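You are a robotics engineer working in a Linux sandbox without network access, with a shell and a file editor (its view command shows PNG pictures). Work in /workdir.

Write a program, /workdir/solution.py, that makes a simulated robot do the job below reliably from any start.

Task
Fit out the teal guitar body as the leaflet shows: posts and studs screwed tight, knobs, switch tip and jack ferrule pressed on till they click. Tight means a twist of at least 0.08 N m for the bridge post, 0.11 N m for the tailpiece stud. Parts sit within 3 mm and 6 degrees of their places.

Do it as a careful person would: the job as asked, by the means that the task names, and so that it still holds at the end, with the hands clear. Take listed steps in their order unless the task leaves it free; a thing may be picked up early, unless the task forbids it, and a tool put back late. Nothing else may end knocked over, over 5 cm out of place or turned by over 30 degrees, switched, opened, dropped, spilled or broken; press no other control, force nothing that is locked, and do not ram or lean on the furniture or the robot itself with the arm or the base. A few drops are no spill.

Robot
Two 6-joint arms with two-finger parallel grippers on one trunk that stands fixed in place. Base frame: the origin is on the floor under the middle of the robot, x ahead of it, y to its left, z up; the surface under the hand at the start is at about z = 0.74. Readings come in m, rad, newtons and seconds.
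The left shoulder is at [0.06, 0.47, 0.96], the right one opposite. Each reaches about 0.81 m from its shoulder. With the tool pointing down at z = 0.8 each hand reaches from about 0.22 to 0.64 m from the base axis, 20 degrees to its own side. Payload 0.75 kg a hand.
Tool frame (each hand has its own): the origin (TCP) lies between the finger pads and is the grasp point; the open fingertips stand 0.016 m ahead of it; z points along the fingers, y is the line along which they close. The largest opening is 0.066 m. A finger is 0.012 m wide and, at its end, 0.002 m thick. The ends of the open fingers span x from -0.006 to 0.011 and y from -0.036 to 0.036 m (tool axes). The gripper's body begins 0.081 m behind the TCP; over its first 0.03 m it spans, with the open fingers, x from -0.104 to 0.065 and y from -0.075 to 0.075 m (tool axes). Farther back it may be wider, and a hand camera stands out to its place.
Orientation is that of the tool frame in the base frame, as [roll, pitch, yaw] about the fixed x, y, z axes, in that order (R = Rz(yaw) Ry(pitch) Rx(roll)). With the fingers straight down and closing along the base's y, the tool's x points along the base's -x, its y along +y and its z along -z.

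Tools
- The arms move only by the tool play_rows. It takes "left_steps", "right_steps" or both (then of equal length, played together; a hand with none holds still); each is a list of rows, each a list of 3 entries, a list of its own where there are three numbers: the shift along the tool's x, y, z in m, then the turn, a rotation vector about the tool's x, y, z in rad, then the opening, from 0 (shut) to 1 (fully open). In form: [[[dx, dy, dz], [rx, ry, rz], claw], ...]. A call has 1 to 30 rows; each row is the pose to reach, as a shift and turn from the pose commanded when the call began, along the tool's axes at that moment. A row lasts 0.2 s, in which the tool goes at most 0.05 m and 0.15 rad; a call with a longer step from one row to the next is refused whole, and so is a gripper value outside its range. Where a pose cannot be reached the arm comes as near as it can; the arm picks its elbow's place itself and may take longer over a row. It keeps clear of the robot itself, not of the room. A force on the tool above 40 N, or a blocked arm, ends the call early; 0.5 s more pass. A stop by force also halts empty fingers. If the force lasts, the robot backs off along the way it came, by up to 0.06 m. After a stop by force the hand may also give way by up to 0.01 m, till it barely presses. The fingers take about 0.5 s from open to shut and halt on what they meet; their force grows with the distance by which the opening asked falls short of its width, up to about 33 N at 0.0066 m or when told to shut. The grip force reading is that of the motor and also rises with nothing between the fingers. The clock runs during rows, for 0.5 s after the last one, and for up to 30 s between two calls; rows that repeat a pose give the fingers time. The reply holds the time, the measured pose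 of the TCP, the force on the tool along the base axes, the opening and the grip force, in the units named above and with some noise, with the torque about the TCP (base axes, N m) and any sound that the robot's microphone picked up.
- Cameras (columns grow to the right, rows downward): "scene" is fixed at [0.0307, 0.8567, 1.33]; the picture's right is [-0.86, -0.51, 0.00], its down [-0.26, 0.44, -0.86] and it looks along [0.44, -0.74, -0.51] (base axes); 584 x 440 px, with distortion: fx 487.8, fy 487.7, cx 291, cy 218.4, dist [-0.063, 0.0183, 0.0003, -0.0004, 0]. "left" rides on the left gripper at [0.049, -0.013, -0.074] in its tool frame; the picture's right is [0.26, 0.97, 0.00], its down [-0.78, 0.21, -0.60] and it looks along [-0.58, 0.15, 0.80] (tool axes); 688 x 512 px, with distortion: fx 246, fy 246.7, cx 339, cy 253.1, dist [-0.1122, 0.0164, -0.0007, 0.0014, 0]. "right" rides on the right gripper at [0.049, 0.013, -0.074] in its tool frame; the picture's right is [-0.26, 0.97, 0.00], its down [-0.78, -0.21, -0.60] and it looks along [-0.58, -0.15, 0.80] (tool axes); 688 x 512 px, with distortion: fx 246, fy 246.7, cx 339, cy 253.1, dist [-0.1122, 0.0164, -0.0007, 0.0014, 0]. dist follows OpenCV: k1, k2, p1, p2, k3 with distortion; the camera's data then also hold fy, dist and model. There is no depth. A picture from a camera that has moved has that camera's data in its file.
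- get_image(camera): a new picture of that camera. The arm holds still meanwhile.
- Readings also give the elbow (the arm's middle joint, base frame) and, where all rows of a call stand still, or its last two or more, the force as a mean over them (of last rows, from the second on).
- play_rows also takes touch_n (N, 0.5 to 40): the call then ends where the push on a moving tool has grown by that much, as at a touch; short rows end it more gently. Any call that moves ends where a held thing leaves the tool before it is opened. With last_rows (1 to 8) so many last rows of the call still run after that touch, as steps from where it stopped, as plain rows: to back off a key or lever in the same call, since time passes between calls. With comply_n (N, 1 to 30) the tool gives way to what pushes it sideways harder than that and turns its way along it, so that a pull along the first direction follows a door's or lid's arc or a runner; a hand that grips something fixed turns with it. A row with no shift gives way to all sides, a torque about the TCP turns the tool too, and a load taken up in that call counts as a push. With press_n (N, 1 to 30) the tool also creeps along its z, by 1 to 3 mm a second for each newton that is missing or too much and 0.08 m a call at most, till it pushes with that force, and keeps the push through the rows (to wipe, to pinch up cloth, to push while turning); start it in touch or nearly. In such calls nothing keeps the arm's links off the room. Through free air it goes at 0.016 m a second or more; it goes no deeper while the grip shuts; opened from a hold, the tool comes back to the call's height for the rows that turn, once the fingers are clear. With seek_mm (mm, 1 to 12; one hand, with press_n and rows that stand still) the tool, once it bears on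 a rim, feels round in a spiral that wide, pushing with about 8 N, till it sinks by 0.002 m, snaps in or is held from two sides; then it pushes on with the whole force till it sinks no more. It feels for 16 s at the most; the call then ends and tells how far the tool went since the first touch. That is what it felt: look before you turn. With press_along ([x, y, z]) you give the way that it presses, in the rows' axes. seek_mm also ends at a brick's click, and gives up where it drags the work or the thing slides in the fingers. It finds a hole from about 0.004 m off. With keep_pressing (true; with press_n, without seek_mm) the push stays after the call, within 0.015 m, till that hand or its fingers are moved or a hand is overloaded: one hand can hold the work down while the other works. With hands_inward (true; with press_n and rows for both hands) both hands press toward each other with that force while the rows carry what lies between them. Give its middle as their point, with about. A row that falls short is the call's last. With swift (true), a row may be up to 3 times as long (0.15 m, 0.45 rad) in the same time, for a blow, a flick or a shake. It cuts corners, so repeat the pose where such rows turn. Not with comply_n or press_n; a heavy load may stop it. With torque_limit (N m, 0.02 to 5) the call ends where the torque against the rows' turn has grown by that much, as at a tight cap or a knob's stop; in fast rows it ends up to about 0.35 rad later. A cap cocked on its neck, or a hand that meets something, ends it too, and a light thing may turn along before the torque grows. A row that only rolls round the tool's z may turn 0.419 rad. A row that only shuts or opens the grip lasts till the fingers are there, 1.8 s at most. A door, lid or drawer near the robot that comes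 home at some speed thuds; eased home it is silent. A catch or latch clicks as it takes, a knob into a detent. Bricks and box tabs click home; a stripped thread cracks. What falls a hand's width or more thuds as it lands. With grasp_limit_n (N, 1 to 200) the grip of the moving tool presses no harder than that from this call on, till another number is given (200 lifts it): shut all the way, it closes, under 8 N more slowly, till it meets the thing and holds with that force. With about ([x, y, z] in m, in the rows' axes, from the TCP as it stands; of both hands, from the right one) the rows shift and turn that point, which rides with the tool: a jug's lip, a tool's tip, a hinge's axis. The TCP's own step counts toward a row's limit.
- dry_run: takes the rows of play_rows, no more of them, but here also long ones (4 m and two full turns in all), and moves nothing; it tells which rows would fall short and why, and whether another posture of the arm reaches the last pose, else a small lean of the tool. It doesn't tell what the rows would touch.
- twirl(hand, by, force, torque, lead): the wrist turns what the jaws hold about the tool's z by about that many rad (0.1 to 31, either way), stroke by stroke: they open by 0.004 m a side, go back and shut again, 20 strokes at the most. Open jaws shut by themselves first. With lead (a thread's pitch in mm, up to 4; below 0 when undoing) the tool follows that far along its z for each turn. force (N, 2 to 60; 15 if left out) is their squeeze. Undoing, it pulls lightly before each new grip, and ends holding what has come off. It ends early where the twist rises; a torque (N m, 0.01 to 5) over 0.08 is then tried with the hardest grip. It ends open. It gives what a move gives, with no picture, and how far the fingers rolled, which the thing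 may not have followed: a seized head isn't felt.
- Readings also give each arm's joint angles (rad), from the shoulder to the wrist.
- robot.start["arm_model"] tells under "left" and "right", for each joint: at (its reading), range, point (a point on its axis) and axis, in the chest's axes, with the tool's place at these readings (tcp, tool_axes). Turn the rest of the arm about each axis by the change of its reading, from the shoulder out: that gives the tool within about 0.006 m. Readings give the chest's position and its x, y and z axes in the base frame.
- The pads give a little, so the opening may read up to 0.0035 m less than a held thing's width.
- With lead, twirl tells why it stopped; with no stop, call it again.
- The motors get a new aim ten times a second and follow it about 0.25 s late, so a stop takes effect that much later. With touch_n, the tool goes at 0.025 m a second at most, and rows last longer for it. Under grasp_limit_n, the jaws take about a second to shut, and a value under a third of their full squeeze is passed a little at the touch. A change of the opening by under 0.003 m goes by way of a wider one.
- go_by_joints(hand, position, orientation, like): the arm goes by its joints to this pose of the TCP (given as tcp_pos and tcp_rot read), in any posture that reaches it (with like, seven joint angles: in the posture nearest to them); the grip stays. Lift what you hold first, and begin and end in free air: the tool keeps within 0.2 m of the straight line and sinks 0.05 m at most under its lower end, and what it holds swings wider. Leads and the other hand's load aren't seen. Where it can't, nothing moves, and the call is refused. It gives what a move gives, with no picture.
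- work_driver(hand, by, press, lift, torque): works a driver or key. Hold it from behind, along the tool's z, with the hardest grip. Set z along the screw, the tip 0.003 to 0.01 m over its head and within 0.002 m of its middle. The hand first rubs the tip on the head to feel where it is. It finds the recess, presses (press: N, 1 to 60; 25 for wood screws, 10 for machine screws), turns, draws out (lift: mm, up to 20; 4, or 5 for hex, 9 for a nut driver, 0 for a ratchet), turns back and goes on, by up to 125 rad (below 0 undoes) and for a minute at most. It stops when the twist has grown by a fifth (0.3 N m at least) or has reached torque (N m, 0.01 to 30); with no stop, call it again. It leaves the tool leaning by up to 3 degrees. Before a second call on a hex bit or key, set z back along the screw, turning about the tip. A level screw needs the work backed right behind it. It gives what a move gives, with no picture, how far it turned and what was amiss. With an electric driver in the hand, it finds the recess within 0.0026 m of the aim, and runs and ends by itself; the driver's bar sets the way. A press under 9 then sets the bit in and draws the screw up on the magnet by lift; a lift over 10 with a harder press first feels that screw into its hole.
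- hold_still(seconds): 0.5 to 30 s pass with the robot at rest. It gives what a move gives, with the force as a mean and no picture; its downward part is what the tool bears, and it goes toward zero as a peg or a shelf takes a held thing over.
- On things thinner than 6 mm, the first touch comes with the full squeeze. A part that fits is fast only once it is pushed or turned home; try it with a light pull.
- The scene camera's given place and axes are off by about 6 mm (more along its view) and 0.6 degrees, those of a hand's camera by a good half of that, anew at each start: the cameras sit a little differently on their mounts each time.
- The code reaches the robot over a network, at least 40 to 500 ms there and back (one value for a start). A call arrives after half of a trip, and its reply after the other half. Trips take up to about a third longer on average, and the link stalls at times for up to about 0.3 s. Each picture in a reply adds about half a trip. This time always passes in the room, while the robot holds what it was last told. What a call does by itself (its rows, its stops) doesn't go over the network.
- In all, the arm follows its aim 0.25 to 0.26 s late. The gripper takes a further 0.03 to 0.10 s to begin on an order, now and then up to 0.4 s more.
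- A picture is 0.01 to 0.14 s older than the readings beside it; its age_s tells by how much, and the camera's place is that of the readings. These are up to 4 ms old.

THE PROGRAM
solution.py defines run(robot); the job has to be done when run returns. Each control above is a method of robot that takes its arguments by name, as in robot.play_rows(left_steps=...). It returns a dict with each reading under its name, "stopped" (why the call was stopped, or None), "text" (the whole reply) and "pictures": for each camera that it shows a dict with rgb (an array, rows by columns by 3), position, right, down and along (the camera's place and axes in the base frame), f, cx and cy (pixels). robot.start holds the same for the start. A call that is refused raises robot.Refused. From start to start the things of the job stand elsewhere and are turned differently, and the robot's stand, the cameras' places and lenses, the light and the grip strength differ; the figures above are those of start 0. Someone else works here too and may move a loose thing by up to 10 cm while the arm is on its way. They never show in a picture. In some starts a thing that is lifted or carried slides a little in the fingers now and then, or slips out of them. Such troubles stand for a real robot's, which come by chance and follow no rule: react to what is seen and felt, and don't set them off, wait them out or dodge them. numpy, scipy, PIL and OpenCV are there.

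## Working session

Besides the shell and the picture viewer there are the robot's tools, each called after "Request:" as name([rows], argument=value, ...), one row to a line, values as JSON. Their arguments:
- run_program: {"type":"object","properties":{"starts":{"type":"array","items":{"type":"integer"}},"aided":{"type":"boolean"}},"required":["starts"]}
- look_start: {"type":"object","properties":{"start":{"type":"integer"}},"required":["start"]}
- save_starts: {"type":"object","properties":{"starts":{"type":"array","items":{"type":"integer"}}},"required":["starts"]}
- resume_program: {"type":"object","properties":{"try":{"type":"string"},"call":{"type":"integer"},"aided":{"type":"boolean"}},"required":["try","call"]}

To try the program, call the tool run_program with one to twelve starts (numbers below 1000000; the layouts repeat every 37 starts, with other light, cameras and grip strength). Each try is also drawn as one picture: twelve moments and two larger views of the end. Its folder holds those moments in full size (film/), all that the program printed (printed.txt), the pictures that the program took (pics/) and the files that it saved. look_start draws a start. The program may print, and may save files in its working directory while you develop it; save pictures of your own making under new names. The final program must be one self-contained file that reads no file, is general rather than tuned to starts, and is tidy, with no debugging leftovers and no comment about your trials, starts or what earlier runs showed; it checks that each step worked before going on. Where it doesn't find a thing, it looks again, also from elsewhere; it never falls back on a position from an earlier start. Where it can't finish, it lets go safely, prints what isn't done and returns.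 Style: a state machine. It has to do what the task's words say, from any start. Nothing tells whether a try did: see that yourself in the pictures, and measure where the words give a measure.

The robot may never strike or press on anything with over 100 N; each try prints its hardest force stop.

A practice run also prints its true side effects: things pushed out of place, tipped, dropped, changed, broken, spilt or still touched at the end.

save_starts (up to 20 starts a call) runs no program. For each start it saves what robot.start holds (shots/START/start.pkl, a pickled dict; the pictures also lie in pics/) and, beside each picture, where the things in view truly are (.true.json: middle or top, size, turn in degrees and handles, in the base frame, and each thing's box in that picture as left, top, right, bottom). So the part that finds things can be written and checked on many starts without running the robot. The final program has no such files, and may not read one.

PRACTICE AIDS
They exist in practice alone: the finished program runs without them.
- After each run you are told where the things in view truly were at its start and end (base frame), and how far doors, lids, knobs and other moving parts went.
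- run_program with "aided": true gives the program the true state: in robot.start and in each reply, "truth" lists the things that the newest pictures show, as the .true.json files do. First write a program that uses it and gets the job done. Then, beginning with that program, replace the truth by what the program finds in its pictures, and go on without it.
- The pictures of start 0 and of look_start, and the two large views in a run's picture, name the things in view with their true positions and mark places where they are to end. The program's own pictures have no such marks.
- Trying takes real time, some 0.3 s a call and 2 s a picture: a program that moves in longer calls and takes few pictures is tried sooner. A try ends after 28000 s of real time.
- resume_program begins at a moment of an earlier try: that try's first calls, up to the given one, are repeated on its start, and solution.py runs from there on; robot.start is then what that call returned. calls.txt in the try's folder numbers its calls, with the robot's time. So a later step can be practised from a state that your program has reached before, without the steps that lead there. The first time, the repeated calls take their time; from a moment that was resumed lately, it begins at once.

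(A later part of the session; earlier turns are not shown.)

```bash
cd /workdir/dev; wc -l src/*.py; cat build.py; ls /workdir/runs | tail -20
```

```text
   160 src/a_kin.py
   311 src/b_vis.py
   187 src/c_body.py
   322 src/d_parts.py
   248 src/e_arm.py
   180 src/f_bench.py
   141 src/g_plan.py
   558 src/h_job.py
  2107 total
import sys,glob,pickle,base64
# usage: build.py [extra.py ...] [run:call]   |  build.py final
src=''.join(open(f).read() for f in sorted(glob.glob('/workdir/dev/src/*.py')))
if sys.argv[1:]!=['final']:
    src+=open('/workdir/dev/devlog.py').read()
    for a in sys.argv[1:]:
        if ':' in a:
            r,c=a.split(':'); S=pickle.load(open(f'/workdir/runs/{r}/snaps.pkl','rb')); print('resume at',S[int(c)][0])
            src+='RESUME = %r\n'%base64.b64encode(pickle.dumps((int(c),*S[int(c)])))
        else: src+=open(a).read()
open('/workdir/solution.py','w').write(src); compile(src,'solution.py','exec')
013_start5
013_start8
014_start1
014_start3
014_start5
014_start8
015_start3
015_start5
016_start5
017_start1
017_start3
017_start4
018_start1
018_start2
018_start6
018_start8
019_start0
019_start5
019_start7
019_start9
```

```bash
cd /workdir/dev && cat src/h_job.py | head -520
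```

```text
# ---------------------------------------------------------------- a part in the hand

class Load:
    """A part and the hand that holds it, or is about to, on the way down to a target.

    The target is a pose of the part in the body's frame, the hold its pose in the tool's frame.
    Heights are those of the part's base over the target, in mm.
    """

    def __init__(self, bench, arm, part, hold):
        self.bench, self.arm, self.part, self.hold = bench, arm, part, hold
        self.target, self.way = np.eye(4), UP
        self.offset, self.anchor, self.gap = np.zeros(6), np.zeros(3), 0.0

    def lost(self):
        self.part.pose = self.arm.pose @ self.hold
        return self.arm.gap < max(1.5 * MM, min(self.gap - 6 * MM, 0.6 * self.gap))

    def goal(self, height):
        return shifted(self.bench.body @ self.target @ inverse(self.hold), self.way * height * MM)

    def error(self):
        """The twist from the target to the part's base, with the level shift taken from the way down."""
        twist = -self.arm.miss(self.goal(0), self.hold[:3, 3])
        twist[:2] -= self.way[:2] * twist[2]
        return twist

    def height(self):
        return self.error()[2] / MM

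    def off_centre(self):
        """How far the part's ends lie beside their places, in mm."""
        error, kind = self.error(), self.part.kind
        return (norm(error[:2]) + abs(error[5]) * kind.radius * 0.8 * bool(kind.period)) / MM

    def sway(self, tool):
        """The lean that leaves the wrist over its anchor. The big joints stick, so the wrist does the fine work."""
        shift = self.anchor - self.arm.linkage.wrist(tool)
        return np.cross(UP, shift - self.way * shift[2]) / 0.22

    def hover(self, height, relief, points, margin):
        self.offset, self.anchor = np.zeros(6), self.arm.linkage.wrist(self.goal(0))
        return self.arm.travel(self.goal(height), relief, points, margin)

    def command(self, height, push=0.0, aside=0.0):
        base = apply(self.goal(height), self.hold[:3, 3])
        twist = self.offset + aside
        twist[3:5] = self.sway(twisted(self.goal(height), twist, base))[:2]
        return self.arm.aim(twisted(self.goal(height), twist, base), push)

    def sink(self, height, push=0.0):
        return self.arm.slide(self.command(height, push), step=4 * MM)

    def line_up(self, *heights):
        for height in heights:
            self.sink(height)
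            self.offset -= (self.error() - np.eye(6)[2] * height * MM) * (0.7, 0.7, 0.5, 0, 0, 0.7)
            self.offset = np.clip(self.offset, -0.008, 0.008)

    def settle(self, height, level, low, high):
        """Comes to rest in free air, within so many mm beside, below and above a height, or nearly so."""
        for slack in np.arange(1, 2, 0.1):
            if self.height() < height - low * slack:
                self.arm.rise(9 * MM, 6 * MM)
            self.line_up(*(height + above for above in (9, 4) if self.height() > height + above + 2))
            self.line_up(height + (high - low) / 2 + 0.3)
            if self.off_centre() < level * slack and -low * slack < self.height() - height < high * slack:
                return True
        return False

    def stir(self, top, bottom, radius, push):
        """Bears down while the aim goes round a small circle, beginning on the shoulder's side."""
        x, y, _ = -self.arm.linkage.wrist(self.arm.pose)
        kind, count = self.part.kind, max(6, int(4 * radius))
        circle = np.zeros((count + 1, 6))
        circle[:-1, :3] = around(radius * MM, count) @ rot_z(np.arctan2(y, x) - 2).T
        circle[:-1, 5] = bool(kind.period) * 0.3 * radius * MM / kind.radius * np.sin(np.arange(count) * np.pi / 2)
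        heights = np.maximum(top + (bottom - top) * np.arange(1, count + 2) / 5, bottom)
        self.arm.slide(*(self.command(height, push, aside) for height, aside in zip(heights, circle)))

    def feel_in(self, top, bottom):
        """Feels for the seat in growing circles; tells whether the part has sunk to the bottom height."""
        for n, radius in enumerate((1.1, 1.9, 2.7, 3.5)):
            self.stir(bottom if n else top, bottom - 0.5, radius, min(1 + n, 3))
            if self.height() < bottom:
                return True
            self.offset -= 0.4 * self.error() * (1, 1, 0, 0, 0, 1)
        return False

    def work_down(self, bottom, slack):
        """Lets a part that has found its seat slide down; tells whether it has come near the bottom."""
        stalls = 0
        while not self.arm.clicked and self.height() > bottom + 0.5 and stalls < (1 if self.height() < bottom + slack else 3):
            before = self.height()
            self.stir(before, max(before - 5, bottom - 0.3), 1.1 + 0.9 * stalls, 2.5 + stalls)
            stalls += self.height() > before - 0.7
            self.offset -= 0.4 * self.error() * (1, 1, 0, 0, 0, 1)
        return self.arm.clicked or self.height() < bottom + slack and self.off_centre() < 3

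    def inspect(self):
        """Looks how the part lies in the fingers; tells whether it was seen there."""
        arm, kind = self.arm, self.part.kind
        self.part.pose = arm.pose @ self.hold
        shot = self.bench.look(arm)
        tool, pinch = arm.pose, apply(arm.pose, PAD_END)
        firm = looseness((1.5, 0.3, 0.15), (0.2, 0.2, 1.5), tool[:3, :3])
        fit = fit_shape([shot], kind.shape, tool @ self.hold, firm, pivot=pinch)
        slipped = search_shape([shot], kind.shape, fit.pose, looseness((2.5, 0.5, 2.5), (0.7, 7, 2), tool[:3, :3]),
                               0.85 * kind.support, 40, pinch)
        change = twist_between(fit.pose, slipped.pose)
        if slipped.support > fit.support + 0.05 and (norm(change[:3]) > 3 * MM or norm(change[3:]) > 0.04):
            fit = slipped
        if fit.support > 0.55 * kind.support:
            self.hold, self.part.pose = inverse(tool) @ fit.pose, fit.pose
        return fit.support > 0.55 * kind.support

    def let_go(self):
        arm = self.arm
        self.part.pose = tidied(self.part.kind, arm.pose @ self.hold)
        arm.slide(arm.aim(arm.pose, sinking=0))
        arm.grip(arm.gap + SPARE)
        arm.rise(30 * MM, 8 * MM, way_out(arm.pose))


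class Screw(Load):
    """A screw that stands in its bushing, and the hand that turns it by rolling its wrist."""

    BRISK, STEADY, SLOW = 0.41, 0.1, 0.025      # rad in a row

    def __init__(self, bench, part):
        self.thread, self.home, seat = part.step.thread, part.step.home, bench.body @ part.step.seat()
        self.level, self.opening = (part.pose - bench.body)[2, 3] / MM, self.thread.grip.width * MM + 8 * MM
        self.angle_left, self.proofs, self.misses = 2 * np.pi * (self.level - self.home) / self.thread.pitch, 0, 0
        pinch = apply(seat, np.array(self.thread.grip.point) * MM)
        arm = min(bench.arms, key=lambda each: norm(pinch - each.linkage.shoulder))
        beyond = norm((pinch - arm.linkage.shoulder)[:2]) - 0.584
        tool = arm.over(pinch, lean=max(0, beyond) / (arm.linkage.HAND + FINGERTIP)) @ frame(-FINGERTIP * UP)
        rolls = np.arange(-2.7, 2.71, 0.05)
        tools = np.array([tool @ spun(roll) for roll in rolls - arm.joints(tool)[5]])
        points = hand_points(self.opening)
        dips = pinch[2] - (tools[:, 2, :3] @ points.T + tools[:, 2, 3:]).min(1)
        fine = (dips < max(2.2 * MM, dips.min() + 1.9 * MM)) & (bench.relief(but=part).cost(points, tools) < Route.HOPELESS)
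        runs = np.flatnonzero(np.diff(np.r_[0, fine, 0])).reshape(-1, 2)
        first, last = max(runs, key=np.ptp, default=(40, 68))
        super().__init__(bench, arm, part, inverse(tools[first]) @ seat)
        self.target, self.span = part.step.seat(0), rolls[last - 1] - rolls[first]
        self.on_axis = self.hold

    def centre(self):
        """Puts the open fingers round the screw, with the arm's weight off them."""
        if self.off_centre() > 1.5 or not -1.0 < self.height() - self.level < 1.6:
            self.settle(self.level, 1.0, 0.6, 1.4)
            self.sink(self.level, -3)

    def stroke(self, angle, pace, squeeze, torque):
        """Turns the screw by an angle, or till it resists with the torque; tells whether it did.

        Only a plain roll can be brisk, but its axis runs near the edge of the pads, which would walk off
        a tight screw. A slow stroke therefore turns about the line from the wrist to the middle of the pads.
        """
        arm, brisk = self.arm, pace == self.BRISK
        slant = 0 if brisk else FINGER_OFFSET / (arm.linkage.HAND + FINGERTIP)
        self.hold, axis = twisted(self.on_axis, np.eye(6)[4] * slant, -arm.linkage.HAND * UP), rot_y(slant) @ UP
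        self.centre()
        start = arm.joints()[5]
        stop = arm.roll(min(angle, self.span), axis, 0, pace, grasp_limit_n=squeeze, torque_limit=torque)
        turned, self.gap = arm.joints()[5] - start, arm.gap
        if not self.gripped():
            return False
        self.angle_left -= turned
        self.level = self.home + max(0, self.angle_left) / (2 * np.pi) * self.thread.pitch
        self.part.pose = self.bench.body @ self.part.step.seat(self.level)
        if self.height() < self.home - 1.5:
            arm.grip(self.opening, grasp_limit_n=200)
            arm.rise(6 * MM, 6 * MM)
        arm.roll(-turned, axis, self.opening, max(pace, 0.145), grasp_limit_n=200)
        return "torque" in stop

    def gripped(self):
        return abs(self.gap / MM - self.thread.grip.width) < 5


# ---------------------------------------------------------------- the job

class State(Enum):
    SURVEY = auto()
    NEXT_STEP = auto()
    SEARCH = auto()
    SCRUTINISE = auto()
    PLAN = auto()
    APPROACH = auto()
    TAKE = auto()
    CARRY = auto()
    SET_DOWN = auto()
    INSERT = auto()
    PRESS = auto()
    PUSH_HOME = auto()
    REACH_SCREW = auto()
    RUN_DOWN = auto()
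    TIGHTEN = auto()
    VERIFY = auto()
    WITHDRAW = auto()
    END = auto()


class Job:
    """The state machine. Each state is the method of its name, which returns the next state."""

    MOST_GRASPS, MOST_INSERTIONS, MOST_FASTENINGS = 16, 4, 4
    AREAS = np.array(list(product((0.32, 0.46, 0.6), (-0.47, -0.24, 0, 0.26, 0.52))))

    def __init__(self, robot):
        self.robot, self.bench = robot, Bench(robot)
        self.arm = self.bench.arms[1]
        self.step = self.part = self.route = self.grasp = self.load = None
        self.areas, self.suspects = [], []
        self.grasps = self.insertions = self.fastenings = 0

    def run(self, state=State.SURVEY):
        while state is not State.END:
            try:
                state = getattr(self, state.name.lower())()
            except self.robot.Refused as refusal:
                print(f"The robot refused a move: {refusal}")
                state = State.END if state is State.WITHDRAW else State.WITHDRAW
        for step in self.steps_left():
            print(f"Not done: the {step.kind.name}.")

    def steps_left(self):
        return [step for step in LEAFLET if not any(part.step is step and part.fast for part in self.bench.parts)]

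    def park(self, arm):
        if arm.pose[2, 3] < FACE + 70 * MM:
            arm.rise(FACE + 90 * MM - arm.pose[2, 3], 40 * MM)
        arm.swing(arm.over((0.32, 0.38 * arm.side, 0.94)))

    def use(self, arm):
        if self.arm is not arm:
            self.park(self.arm)
        self.arm = arm

    def view(self, point, yaw=None, lean=0.0, **options):
        self.arm.swing(self.arm.over(point, yaw, lean))
        self.arm.call("hold_still", seconds=0.5)
        return self.bench.look(self.arm, **options)

    def view_of(self, spot, height, yaw=None):
        """A shot from over a spot and clear of everything, with the hand leaning as far as the reach demands."""
        arm, point = self.arm, spot + height * UP
        lean = np.clip((norm((point - arm.linkage.shoulder)[:2]) - 0.56) / arm.linkage.HAND, 0, 0.7)
        overlap = self.bench.relief().overlap(hand_points(arm.opening), arm.over(point, yaw, lean)[None])[0]
        point = point + UP * max(0, overlap + 15 * MM)
        arm.rise(max(0, min(point[2], FACE + 90 * MM) - arm.pose[2, 3]), 30 * MM)
        return self.view(point, yaw, lean)

    def calibrate(self, arm):
        """Finds the hand's camera and the arm's errors; returns the shots of the body."""
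        side = arm.side
        for x, y in ((0.5, 0.4), (0.42, 0.25), (0.56, 0.5)):
            arm.swing(arm.over((x, y * side, 0.92)))
            if arm.find_mount():
                break
        for x, y in ((0.36, 0.11), (0.4, 0.06), (0.36, 0.2)):
            arm.swing(arm.over((x, 0.03 + y * side, 0.98)))
            if self.bench.find_body(arm):
                y = np.clip((self.bench.body[1, 3] - 0.05) * side + 0.08, 0.05, 0.3) * side
                return [self.view(point, yaw * side, reaches=(9, 6, 4, 3, 2, 1.5))
                        for point, yaw in (((0.44, y, 0.93), -1.5), ((0.42, y, 0.9), 0.6))]
        return []

    def survey(self):
        """Each arm in turn finds the body, and then the parts on its side."""
        bench, overview = self.bench, []
        for arm in bench.arms:
            self.use(arm)
            body_shots = self.calibrate(arm)
            if not body_shots:
                print("The guitar body was not found.")
                return State.WITHDRAW
            shots = [self.view((x, 0.36 * arm.side, 0.94), lean=lean)
                     for x, lean in ((0.32, 0), (0.44, 0), (0.56, 0), (0.65, 0.35))]
            overview += body_shots + shots[2:]
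            shots = [shot.without([apply(bench.body, BODY.rim * MM)], 1) for shot in shots + body_shots]
            patch = Patch((0.22, min(0, 0.66 * arm.side)), (0.82, max(0.05, 0.72 * arm.side)))
            for kind in bench.SIDES[arm.name]:
                bench.gather(shots, patch, kind)
                if kind is GUARD and not bench.missing(GUARD):
                    bench.fixtures += TRAY.solids(bench.parts[-1].pose)
        bench.add_leaflet(overview)
        return State.NEXT_STEP

    def next_step(self):
        """Takes the steps in their order. Both screws of a pair are put in before either is turned."""
        steps = self.steps_left()
        if not steps:
            return State.WITHDRAW
        seated = {part.step: part for part in self.bench.parts}
        self.step = min((step for step in steps if step.kind is steps[0].kind), key=lambda step: step in seated)
        self.part, self.grasps, self.fastenings = seated.get(self.step), 0, 0
        return State.REACH_SCREW if self.part else State.PLAN

    def search_from(self, spot):
        self.areas = [spot, *sorted(self.AREAS, key=lambda area: norm(area - spot))]
        return State.SEARCH

    def miss_part(self):
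        """Forgets a part that is not, or may not be, as it was."""
        self.bench.parts.remove(self.part)
        return self.search_from(self.part.middle[:2])

    def get_over(self, spot):
        """Opens and lifts the hand, and changes to the other one if the spot is on its side."""
        self.arm.opening = FULL_GAP
        self.arm.rise(max(0, FACE + 90 * MM - self.arm.pose[2, 3]), 30 * MM)
        if spot[1] * self.arm.side < -0.03:
            self.use(self.bench.arms[int(spot[1] < 0)])
            self.arm.grip(FULL_GAP)

    def search(self):
        """Looks for the step's part in the next area."""
        if not self.areas:
            print(f"No {self.step.kind.name} was found.")
            return State.WITHDRAW
        spot = self.areas.pop(0)
        self.get_over(spot)
        shots = [self.view_of((np.clip(spot[0], 0.3, 0.6) + dx, spot[1] + dy, TABLE), 0.18)
                 for dx, dy in ((-0.01, -0.05), (-0.02, 0.05), (0.07, 0.05), (0.08, -0.05))]
        self.suspects = self.bench.suspects(shots, Patch(spot - 0.18, spot + 0.18), self.step.kind)
        return State.SCRUTINISE if self.suspects else State.SEARCH

    def scrutinise(self):
        """Looks at the likeliest suspect from close by and from three sides, to tell which way up it lies."""
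        bench, kind = self.bench, self.step.kind
        part = Part(kind, tidied(kind, self.suspects[0].pose), sure=True)
        near = [norm(apply(fit.pose, kind.middle) - part.middle) < kind.radius + 10 * MM for fit in self.suspects]
        guesses = [fit.pose for fit, close in zip(self.suspects, near) if close][:25]
        guesses += [part.pose @ twisted(np.eye(4), np.eye(6)[4] * np.radians(turn), kind.middle) for turn in range(0, 360, 30)]
        self.suspects = [fit for fit, close in zip(self.suspects, near) if not close][:10]
        bench.parts.append(part)
        self.get_over(part.middle)
        shots = [self.view_of(part.middle, height, yaw) for height, yaw in ((0.11, None), (0.06, -1.3), (0.06, 1.3))]
        bench.parts.remove(part)
        fits = bench.weigh(shots, kind, guesses)
        if not fits or fits[0].evidence < 8:
            return State.SCRUTINISE if self.suspects else State.SEARCH
        bench.parts.append(replace(part, pose=tidied(kind, fits[0].pose)))
        return State.PLAN

    def plan(self):
        loose = [part for part in self.bench.parts if part.kind is self.step.kind and not part.step]
        if not loose:
            return self.search_from(np.array([0.46, 0.4 if self.step.kind in Bench.SIDES["left"] else -0.35]))
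        self.part = min(loose, key=lambda part: apart(part.pose, self.bench.body @ self.step.seat()))
        self.route = Route(self.bench, self.part, self.step)
        arm, self.grasp, cost = self.route.first_grasp()
        self.grasps += 1
        if self.grasps > self.MOST_GRASPS or cost == np.inf:
            print(f"The {self.step.kind.name} could not be brought to its place.")
            return State.WITHDRAW
        turn = self.route.best_turn(arm, self.part.pose, self.grasp.tool, self.grasp.width + SPARE)
        self.load = Load(self.bench, arm, self.part, inverse(turn @ self.grasp.tool))
        self.use(arm)
        return State.APPROACH

    def approach(self):
        """Brings the open hand over the part and looks whether it is still there."""
        self.arm.opening = min(FULL_GAP, self.grasp.width + 24 * MM)
        self.hover_over_part()
        return State.TAKE if self.bench.confirm(self.bench.look(self.arm), self.part) else self.miss_part()

    def hover_over_part(self):
        load, part = self.load, self.part
        load.target = inverse(self.bench.body) @ part.pose
        load.way = way_out(load.goal(0))
        clearance = part.top - apply(load.goal(0), hand_points(self.arm.opening))[:, 2].min()
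        load.hover(clearance / MM + 16, self.bench.relief(), hand_points(self.arm.opening), 22 * MM)

    def take(self):
        arm, load, part, width = self.arm, self.load, self.part, self.grasp.width
        arm.opening = min(FULL_GAP, width + SPARE)
        load.target = inverse(self.bench.body) @ part.pose
        if norm(load.sway(load.goal(0))) > 0.012:
            self.hover_over_part()
        load.settle(0, 1.0, 1.3, 1.1)
        planned, load.hold = load.hold, inverse(arm.pose) @ part.pose
        arm.grip(0, grasp_limit_n=200)
        load.gap, self.insertions = arm.gap, 0
        if abs(arm.gap + MM - width) > (3 if self.grasp.seats else 8) * MM or arm.gap < 3 * MM:
            if part.sure and self.grasps > 2:
                self.bench.decoys.append(copy(part))
            arm.grip(width + SPARE)
            arm.rise(40 * MM, way=load.way)
            return self.miss_part()
        load.way, part.sure = UP, False
        load.hold[1, 3] -= apply(load.hold @ inverse(planned), PAD_END)[1]
        return State.CARRY

    def carry(self):
        """Brings the part over its seat or a place to set it down, and looks at it there."""
        arm, load, route, step = self.arm, self.load, self.route, self.step
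        for _ in range(3):
            start = arm.pose
            pose, seating = route.destination(arm, load.hold, self.grasp.seats and self.insertions < self.MOST_INSERTIONS)
            load.target = step.seat(0) @ inverse(route.seat) @ pose if seating else inverse(self.bench.body) @ pose
            points = apply(load.hold, np.r_[step.kind.shape.corners, step.kind.filling[:80]])
            clear = route.relief.depths(points, load.goal(0)[None])[0, 0] / MM + 7
            load.hover(max(clear, 9 + seating * step.entry), route.relief, np.r_[points, hand_points(arm.gap)], 16 * MM)
            if load.lost():
                back = (start - arm.pose)[:3, 3]
                self.part.pose = shifted(self.part.pose, back * min(1, 0.08 / (norm(back) + MM)))
                return self.miss_part()
            load.inspect()
            if norm(load.sway(load.goal(0))) < 0.015 and load.off_centre() < 6:
                break
        return State.INSERT if seating else State.SET_DOWN

    def set_down(self):
        """Sets the part down for a new grip. One that can't be held upright is left to topple."""
        load, part = self.load, self.part
        load.line_up(5, 2)
        for height in (-0.7, -1.7, -3):
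            load.sink(height)
            if load.height() < 0.7:
                break
        height = load.height()
        load.let_go()
        part.pose = shifted(part.pose, -UP * height * MM)
        return State.PLAN if tilt_of(part.pose) < 0.1 else self.miss_part()

    def insert(self):
        load, step = self.load, self.step
        self.insertions, self.arm.clicked = self.insertions + 1, False
        load.line_up(step.entry + 5, step.entry + 2)
        if step.fixing is Fixing.LAID:
            for _ in range(8):
                load.sink(-0.5, 0.5)
                if load.off_centre() < 0.6:
                    break
                load.offset -= 0.6 * load.error() * (1, 1, 0, 0, 0, 1)
            entered = load.off_centre() < 0.6
        else:
            bottom = step.thread.start if step.thread else step.home
            slack = {Fixing.SCREWED: 1.3, Fixing.GUIDED: 2.5, Fixing.PRESSED: 4.5}[step.fixing]
            entered = load.feel_in(step.entry, step.entry - 2.2) and load.work_down(bottom, slack)
        if not entered and not load.lost():
            self.arm.rise((step.entry + 12 - load.height()) * MM, 6 * MM)
            return State.CARRY
        return State.PRESS if step.fixing is Fixing.PRESSED and not load.lost() else self.leave_in_seat()

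    def leave_in_seat(self):
        step = self.step
        self.load.let_go()
        self.part.pose = self.bench.body @ step.seat(step.thread and step.thread.start)
        self.part.fast = self.arm.clicked or step.fixing in (Fixing.LAID, Fixing.GUIDED)
        return State.VERIFY

    def press(self):
        """Presses the part on as it is held, no harder than the fingers can bear."""
        for push in (6, 9, 12):
            if not self.arm.clicked:
                self.load.sink(self.load.height() - 0.5, push)
        return self.leave_in_seat()

    def push_home(self):
        """Presses on the part's top with the shut fingertips till it clicks."""
        arm, load, step = self.arm, self.load, self.step
        load.hold = shifted(load.hold, PAD_END - apply(load.hold, step.kind.height * UP))
        arm.grip(0)
        load.hover(step.home + 14, self.bench.relief(), hand_points(0), 10 * MM)
        load.line_up(step.home + 8, step.home + 5)
        for push in (2, 7, 12, 18, 24):
            if not arm.clicked:
                load.sink(min(load.height(), step.home) - 0.5, push)
        arm.rise(30 * MM)
        self.part.fast = arm.clicked
        return State.VERIFY

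    def reach_screw(self):
        self.load = screw = Screw(self.bench, self.part)
        self.use(screw.arm)
        screw.arm.opening = screw.opening
        screw.hover(screw.level + 24, self.bench.relief(), hand_points(screw.opening), 16 * MM)
        self.bench.look(screw.arm)
        return State.RUN_DOWN

    def run_down(self):
        """One long stroke with a light grip: brisk while the screw is surely far from home."""
        screw = self.load
        if screw.angle_left > 4.5 and not (screw.misses or self.fastenings):
            resisted = screw.stroke(screw.angle_left - 3.2, Screw.BRISK, 13, 0.07)
        else:
            resisted = screw.stroke(2.85, Screw.STEADY, 16, 0.07)
        if not screw.gripped() or screw.misses > 4:
            return self.leave_screw()
        return State.TIGHTEN if resisted or screw.angle_left < -15 else State.RUN_DOWN

    def tighten(self):
        """One slow stroke with a hard grip. A screw is tight when it has twice resisted with more than its due."""
        screw, tight = self.load, self.step.thread.torque
        if screw.stroke(0.6, Screw.SLOW, 300 * tight, tight + max(0.02, 0.05 - 0.01 * screw.misses)):
            screw.proofs += 1
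            return self.leave_screw() if screw.proofs == 2 else State.TIGHTEN
        screw.misses += 1
        return State.RUN_DOWN if screw.gripped() else self.leave_screw()

    def leave_screw(self):
        self.arm.grip(self.arm.gap + 4 * MM, grasp_limit_n=200)
        self.arm.rise(30 * MM)
        self.part.fast = self.load.proofs == 2
        if self.part.fast:
            self.part.pose = self.bench.body @ self.step.seat()
        return State.VERIFY

    def verify(self):
        """Looks whether the part sits in its place, if need be from three sides."""
        arm, bench, part, step, kind = self.arm, self.bench, self.part, self.step, self.step.kind
        highest = 2.7 + (step.thread.start - step.home if step.thread else 0 if part.fast else 3)
        arm.grip(kind.grips[0].width * MM + 26 * MM)
        bench.calibration.loosen_body(1 * MM)
        shots = [bench.look(arm)]
```

```bash
cd /workdir/dev && sed -n 520,560p src/h_job.py; cat src/g_plan.py src/f_bench.py
```

```text
        shots = [bench.look(arm)]
        for turn in (-1.2, 1.2, None):
            fit = bench.examine(shots, part)
            standing = step.standing(inverse(bench.body) @ fit.pose)
            if fit.support > (0.72 if turn else 0.55) * kind.support and standing < highest:
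                if step.thread and abs(fit.pose - part.pose)[2, 3] > 3 * MM:
                    part.pose, part.fast = bench.body @ step.seat(step.home + max(standing, 0)), False
                return self.fasten()
            if turn:
                shots.append(self.view_of(part.middle, 0.06, turn))
        part.step, part.fast = None, False
        if fit.support < 0.8 * kind.support:
            return self.miss_part()
        part.pose = tidied(kind, fit.pose)
        return State.PLAN

    def fasten(self):
        """Goes on from a part that sits in its place."""
        part, step = self.part, self.step
        newly, part.step, self.fastenings = part.step is None, step, self.fastenings + 1
        if part.fast or newly and step.thread:
            return State.NEXT_STEP
        if self.fastenings > self.MOST_FASTENINGS:
            print(f"The {step.kind.name} is in its place but could not be made fast.")
            return State.WITHDRAW
        return State.REACH_SCREW if step.thread else State.PUSH_HOME

    def withdraw(self):
        """Lowers what the hand may still hold till it rests, lets go and gets clear."""
        arm = self.arm
        if arm.opening < MM and arm.gap > 3 * MM:
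            arm.slide(shifted(arm.command, UP * (TABLE - arm.pose[2, 3])), step=5 * MM, touch_n=5)
            arm.grip(arm.gap + SPARE)
        self.park(arm)
        return State.END


def run(robot):
    Job(robot).run()
# ---------------------------------------------------------------- the way of a part to its seat

SPARE = 11 * MM     # by how much the fingers open beyond a part's width


@dataclass
class Grasp:
    tool: np.ndarray    # the tool's pose in the part's frame
    width: float
    cost: float
    seats: bool


def grasp_on(kind, grip, pitch, roll=0.0, skew=0.0):
    """The tool leans about the line on which it closes by the pitch, and across it by the roll."""
    axes = rot_z(grip.heading + skew) @ rot_x(roll) @ rot_y(pitch) @ DOWN
    along_pad = FINGER_OFFSET - (kind.height < 4 * MM) * np.clip(20 * axes[2, 0], -3, 3) * MM
    tool = frame((np.array(grip.point) + 3 * UP) * MM, axes) @ frame((-along_pad, 0, 3 * MM - FINGERTIP))
    half = (grip.width * MM + SPARE) / 2
    lowest = apply(tool, PAD_END + list(product((-4.9 * MM, 4.9 * MM), (-half, half), [0])))[:, 2].min()
    floor = min(grip.point[2], 3) if roll else grip.point[2]
    tool = shifted(tool, UP * (floor * MM - lowest))
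    bite = kind.height - apply(tool, PAD_END)[2] - abs(np.sin(roll)) * grip.width * MM / 2
    cost = grip.cost + 1.5 * bool(roll or skew) + 12 * (roll ** 2 + skew ** 2) + (np.inf if roll and bite < 3 * MM else 0)
    return Grasp(tool, grip.width * MM, cost, grip.seats and not (roll or skew))


def grasps_on(kind):
    slants = np.radians([0, -11, 11, -22, 22] if kind.period == np.pi else [0])
    choices = product(kind.grips, np.radians(np.arange(-48, 49, 4)), slants, slants)
    return [grasp for grasp in (grasp_on(kind, *choice) for choice in choices) if grasp.cost < np.inf]


def rescue_grasps(kind):
    """Grasps from all sides, for a part that has fallen over."""
    sides = [0, np.pi / 2] if kind.period == np.pi else [0]
    for grip, side, pitch in product(kind.grips, sides, np.radians(np.arange(0, 360, 8))):
        pinch = np.array([*grip.point[:2], kind.waist or kind.middle[2] / MM]) * MM
        axes = rot_z(grip.heading) @ rot_x(side) @ rot_y(pitch) @ DOWN
        for depth, cost in ((4, 1), (1.5, 4)):
            tool = frame(pinch, axes) @ frame((-FINGER_OFFSET, 0, depth * MM - FINGERTIP))
            yield Grasp(tool, kind.height if side else grip.width * MM, cost + grip.cost, False)


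def release(kind, tool, width):
    """The pose on a floor, as upright as the hand allows, in which a part is let go."""
    axis = np.cross(UP, tool[:3, 2])
    axes = rot(axis / (norm(axis) + 1e-9) * max(0, lean_of(tool) - np.pi / 4))
    lowest = min((kind.shape.corners @ axes[2]).min(), (apply(tool, hand_points(width + SPARE)) @ axes[2]).min())
    return frame(-axes @ kind.middle * (1, 1, 0) - lowest * UP, axes) if lean_of(tool) > np.pi / 4 else np.eye(4)


class Route:
    """The places where a part can be set down and taken anew, each with the cost of going on from there."""

    REGRASP, HOPELESS = 4.0, 25.0
    # Where to set a part down, on which floor, how many spots to try, and the costs of standing or toppling it there.
    STAGES = [((0.37, 0), FACE, 3, 0, 25), ((0.37, 0), TABLE, 2, 3, 25),
              ((0.42, 0.36), TABLE, 2, 1, 0), ((0.42, -0.33), TABLE, 2, 1, 0)]

    def __init__(self, bench, part, step):
        self.bench, self.kind, self.relief = bench, part.kind, bench.relief(but=part)
        self.seat, self.stages = bench.body @ step.seat(), list(self.find_stages(part))
        grasps = grasps_on(part.kind)
        seating = [grasp for grasp in grasps if grasp.seats]
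        at_seat = self.costs(self.seat, seating)
        at_stages = np.array([self.costs(place, seating) for place, _, _ in self.stages])
        retaking = at_stages + [grasp.cost for grasp in seating] + self.REGRASP
        self.onward = np.full(len(self.stages), np.inf)
        for _ in range(3):
            remainder = np.minimum(at_seat, (at_stages + self.onward[:, None, None]).min(0))
            self.onward = (retaking + remainder).min((1, 2)) + [cost for _, cost, _ in self.stages]
        self.start, self.grasps = part.pose, grasps + list(rescue_grasps(part.kind)) * bool(tilt_of(part.pose) > 0.1)

    def find_stages(self, part):
        """Free level places: in the middle, where both hands reach, and roomy ones at the sides."""
        body, kind = self.bench.body, self.kind
        spots = np.array(list(product(body[0, 3] + np.arange(-0.17, 0.1, 0.008), np.arange(-0.46, 0.46, 0.008), [0])))
        spots[:, 2] = self.bench.floors(spots)
        rough = self.bench.relief(but=part)
        for hollow in BODY.hollows:
            rough.add(apply(body, hollow) + 2 * MM * UP)
        footprint = np.r_[kind.filling[:60], np.concatenate(list(kind.shape.solids(np.eye(4))))] * (1, 1, 0)
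        yaws = np.arange(0, kind.period or 0.1, np.pi / 6)
        for yaw, (anchor, floor, count, *costs) in product(yaws, self.STAGES):
            poses = np.array([frame(spot, rot_z(yaw)) for spot in spots[spots[:, 2] == floor]])
            poses = poses[rough.depths(footprint, poses)[:, 2] < 0.7 * MM]
            crowding = sum(rough.overlap(around(kind.radius + room, 24), poses) > MM for room in (0, 0.012, 0.024))
            near = poses[np.argsort(norm((poses[:, :2, 3] - anchor) * (0.6, 1), axis=1) + 0.1 * abs(anchor[1]) * crowding)]
            for _ in range(count if kind.period else 2 * count):
                yield from ((pose, *costs) for pose in near[:1])
                near = near[norm(near[:, :2, 3] - near[:1, :2, 3], axis=1) > 30 * MM]

    def ease(self, arm, tools, opening):
        """The cost of each of an array of tool poses."""
        costs = np.where(lean_of(tools) < 0.95, arm.strain(tools) + 6 * lean_of(tools) ** 2, np.inf)
        if not self.kind.period:
            costs[abs(tools[..., 2, 1]) > 0.2] = np.inf
        fine = costs < np.inf
        if fine.any():
            costs[fine] += self.relief.cost(hand_points(opening), tools[fine])
        return costs

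    def costs(self, pose, grasps):
        """For each arm and grasp, the cost of holding the part at a pose."""
        tools = pose @ self.kind.turns[:, None] @ np.array([grasp.tool for grasp in grasps])
        widths, costs = np.array([grasp.width for grasp in grasps]), np.zeros((2, len(grasps)))
        for (n, arm), width in product(enumerate(self.bench.arms), set(widths)):
            costs[n, widths == width] = self.ease(arm, tools[:, widths == width], width + SPARE).min(0)
        return costs

    def ways_on(self, grasps):
        """For the seat and each stage, for each arm and each grasp, the cost of the whole way by that place."""
        releases = [release(self.kind, grasp.tool, grasp.width) for grasp in grasps]
        tilts = np.array([tilt_of(pose) for pose in releases])
        released = [replace(grasp, tool=pose @ grasp.tool) for grasp, pose in zip(grasps, releases)]
        return np.array([self.costs(self.seat, grasps) + [0 if grasp.seats else np.inf for grasp in grasps]]
                        + [self.costs(place, released) + onward + 12 * tilts + (toppling + self.REGRASP) * (tilts > 0.1)
                           for (place, _, toppling), onward in zip(self.stages, self.onward)])

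    def best_turn(self, arm, pose, tool, opening):
        """The turn to the easiest among the part's equal poses."""
        return self.kind.turns[self.ease(arm, pose @ self.kind.turns @ tool, opening).argmin()]

    def first_grasp(self):
        """The arm and the grasp to begin with, and the cost of the whole way."""
        taking = self.costs(self.start, self.grasps) + [grasp.cost for grasp in self.grasps]
        order = np.argsort(taking.min(0))
        handy = [n for rank, n in enumerate(order) if rank < 120 or self.grasps[n].seats]
        costs = taking[:, handy] + self.ways_on([self.grasps[n] for n in handy]).min(0)
        arm, best = np.unravel_index(costs.argmin(), costs.shape)
        return self.bench.arms[arm], self.grasps[handy[best]], costs.min()

    def destination(self, arm, hold, seats):
        """The best pose to which to bring the part as it is held, and whether that is its seat."""
        tool = inverse(hold)
        best = self.ways_on([Grasp(tool, arm.gap, 0, seats)])[:, self.bench.arms.index(arm), 0]
        if seats and best[0] <= best.min() + 1:
            return self.seat @ self.best_turn(arm, self.seat, tool, arm.gap + SPARE), True
        place, pose = self.stages[best[1:].argmin()][0], release(self.kind, tool, arm.gap)
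        return place @ self.best_turn(arm, place, pose @ tool, arm.gap + SPARE) @ pose, False
# ---------------------------------------------------------------- what is known of the bench

@dataclass(eq=False)
class Part:
    kind: Kind
    pose: np.ndarray
    step: Step = None       # set once the part is in its seat
    fast: bool = False      # whether it is home there
    sure: bool = False      # whether its loose pose was made out from several sides

    @property
    def middle(self):
        return apply(self.pose, self.kind.middle)

    @property
    def top(self):
        return np.concatenate(self.solids())[:, 2].max()

    def solids(self):
        return list(self.kind.shape.solids(self.pose))


def tidied(kind, pose):
    """An almost upright pose made level; a lying round part turned so that its y is level."""
    if tilt_of(pose) < 0.1:
        return frame(apply(pose, kind.middle) - kind.middle, rot_z(yaw_of(pose)))
    if kind.period:
        return pose
    return frame(pose[:3, 3], rot_z(np.arctan2(pose[1, 2], pose[0, 2])) @ rot_y(tilt_of(pose)))


class Bench:
    """The body, the parts and the fixtures, as the cameras have found them."""

    SIDES = {"left": (GUARD, WASHER, VOLUME_KNOB, TONE_KNOB, FERRULE, TIP),
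             "right": (RACK, RING, BRIDGE, TAILPIECE, BLACK_PICKUP, SILVER_PICKUP, POST, STUD)}

    def __init__(self, robot):
        self.readings = dict(robot.start)
        self.calibration = Calibration(frame((0.47, 0.08, FACE), rot_z(-np.pi / 2)))
        self.arms = [Arm(robot, self.readings, self.calibration, name) for name in self.SIDES]
        self.parts, self.decoys = [], []
        self.fixtures = []      # convex clouds of points

    @property
    def body(self):
        return self.calibration.body()

    def missing(self, kind):
        return max(1, sum(step.kind is kind for step in LEAFLET)) - sum(part.kind is kind for part in self.parts)

    def floors(self, points):
        """The height of the table or of the body's face under some points."""
        return np.where(depth_in_body(apply(inverse(self.body), points)) > 0, FACE, TABLE)

    def solids(self, but=None):
        return [solid for part in self.parts if part is not but for solid in part.solids()]

    def relief(self, but=None):
        relief = Relief()
        relief.fill(apply(self.body, BODY.rim * MM), FACE)
        for pocket in POCKETS:
            relief.fill(apply(self.body, np.c_[pocket, np.zeros(4)] * MM), FACE - POCKET_DEPTH * MM)
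        for solid in [*BODY.solids(self.body), *self.fixtures, *self.solids(but)]:
            relief.add(solid)
        return relief

    def add_leaflet(self, shots):
        stand = find_leaflet(shots, self.body)
        self.fixtures.append(apply(stand, np.array(list(product((0, 150), (-214, 214), [3]))) * MM))
        for up in range(0, 300, 15):
            strip = [on_leaflet(*corner) - (5 * MM, 0, 0) for corner in product((-217, 217), (up, up + 15))]
            self.fixtures.append(apply(stand, np.array(strip)))

    def learn(self, arm, fit):
        """Improves the calibration by a fit of the body. All that was placed by means of the old one moves along."""
        old, new = copy(self.calibration), self.calibration
        new.learn(arm, arm.read(), inverse(arm.pose) @ fit.pose, fit.information)

        def drift(point):
            if self.floors(point[None])[0] == FACE:
                return new.body() @ inverse(old.body())
            seer = self.arms[int(point[1] < 0)]
            tool = seer.over(np.array([min(point[0], 0.56), point[1], 0.9]))
            change = new.true_pose(seer, tool) @ inverse(old.true_pose(seer, tool))
            return twisted(np.eye(4), np.r_[(apply(change, point) - point)[:2], 0, 0, 0, yaw_of(change)], point)

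        for part in self.parts + self.decoys:
            part.pose = drift(part.middle) @ part.pose
        self.fixtures = [apply(drift(solid.mean(0)), solid) for solid in self.fixtures]

    def find_body(self, arm):
        """Finds the body with an arm whose errors are not known yet."""
        fit = search_body(arm.look(), self.body, arm.pose[:3, 3])
        if fit.support > 0.7:
            self.learn(arm, fit)
        return fit.support > 0.7

    def look(self, arm, reaches=(4, 2.5, 1.5, 1.5)):
        """Takes a shot, and improves the calibration by what it shows of the body, which may have been nudged."""
        shot, pivot = arm.look(), arm.pose[:3, 3]
        clear = shot.without([solid for solid in self.solids() if solid[:, 2].max() > FACE])
        prior = np.linalg.inv(25 * self.calibration.doubt(arm, arm.read()))
        fit = fit_shape([clear], BODY, self.body, prior, reaches, pivot)
        if fit.support < 0.65 and fit.length > 200:
            nudged = search_shape([clear], BODY, self.body, looseness((5, 5, 0.3), (0.1, 0.1, 1.5)), 0.75, 20)
            if nudged.support > max(0.65, fit.support + 0.2):
                self.calibration.loosen_body(5 * MM)
                fit = fit_shape([clear], BODY, nudged.pose, prior, reaches, pivot)
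        if fit.support > 0.65 and fit.length > 200:
            self.learn(arm, fit)
            shot.camera = arm.pose @ arm.mount
        return shot

    def doubt(self, shots, kind, pose, relief):
        """What speaks against a part at a pose: a wrong colour, and something else in its room."""
        return 2 * colour_misfit(shots, kind, pose) + 3 * relief.buries(apply(pose, kind.filling) + 2 * MM * UP)

    def unexplained(self, shots, fixtures):
        """The shots without what is known already."""
        known = [*apply(self.body, np.array(BODY.walls)), *BODY.solids(self.body), *self.solids(), *fixtures]
        return [shot.without(known, 1) for shot in shots]

    def gather(self, shots, patch, kind):
        """Adds the parts of a kind that clearly stand where such parts are laid out."""
        relief, sightings = self.relief(), []
        shots = self.unexplained(shots, self.fixtures if kind.shelf == TABLE else [])
        for guess in spot_upright(shots, patch, kind, kind.shelf):
            fit = fit_shape(shots, kind.shape, guess, looseness((3, 3, 1), (0.3, 0.3, 3)), (3, 2, 1.5))
            merit = fit.support / kind.support - self.doubt(shots, kind, fit.pose, relief)
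            if merit > 0.65 and fit.evidence > 3:
                sightings.append((merit, Part(kind, tidied(kind, fit.pose))))
        for _, part in sorted(sightings, key=lambda sighting: -sighting[0]):
            if self.missing(kind) and all(apart(part.pose, other.pose) > 15 * MM for other in self.parts):
                self.parts.append(part)

    def weigh(self, shots, kind, guesses):
        """The credible fits of a part that may lie anyhow, best first."""
        relief, shape, fits = self.relief(), kind.shape.evened(), []
        for guess in guesses:
            fit = fit_shape(shots, shape, guess, looseness((4, 4, 6), 10), (8, 5, 3, 2, 1.5), apply(guess, kind.middle))
            doubt = self.doubt(shots, kind, fit.pose, relief) + 0.2 * tilt_of(fit.pose)
            known = any(decoy.kind is kind and norm(decoy.middle - apply(fit.pose, kind.middle)) < 4 * MM
                        and decoy.pose[:3, 2] @ fit.pose[:3, 2] > 0.9 for decoy in self.decoys)
            if fit.support > 0.42 + 0.06 * doubt and fit.evidence > 4 + 2 * doubt and not known:
                fits.append((fit.evidence / (2 + doubt), fit))
        return [fit for _, fit in sorted(fits, key=lambda pair: -pair[0])]

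    def suspects(self, shots, patch, kind):
        """Fits of a part that may lie anywhere, even on other things."""
        guesses, relief = [], self.relief()
        for some in (self.unexplained(shots, self.fixtures), shots):
            guesses += spot_fallen(some, kind, relief)[:70]
            guesses += [pose for floor in {TABLE, FACE, kind.shelf} for pose in spot_upright(some, patch, kind, floor)]
            fits = self.weigh(shots, kind, guesses)
            if fits and fits[0].support > 0.8 * kind.support:
                break
        return fits

    def confirm(self, shot, part):
        """Corrects a loose part's pose by a close shot; tells whether it is there."""
        kind, lying = part.kind, tilt_of(part.pose) > 0.1
        prior = looseness((3, 3, 1), 1.5 if lying else (0.3, 0.3, 2))
        shape = kind.shape.evened() if lying else kind.shape
        fit = search_shape([shot], shape, part.pose, prior, 0.85 * kind.support, 20, part.middle)
        there = fit.support > (0.5 if part.sure else 0.75) * kind.support
        if there:
            part.pose = tidied(kind, fit.pose)
        return there

    def examine(self, shots, part):
        """The fit of a part where it should sit, unless there is a clearly better one round about."""
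        kind, others = part.kind, [solid for solid in self.solids(but=part) if solid[:, 2].max() > part.top + 3 * MM]
        shape = kind.shape.above((FACE - part.pose[2, 3]) / MM - 0.5)
        shots = [shot.without(others, 1) for shot in shots]
        seated = search_shape(shots, shape, part.pose, looseness((0.6, 0.6, 1), 0.7), kind.support, 4, part.middle)
        best = search_shape(shots, shape, part.pose, looseness((2.5, 2.5, 4), 6), kind.support, 25, part.middle)
        return best if best.support > seated.support + 0.1 else seated
```

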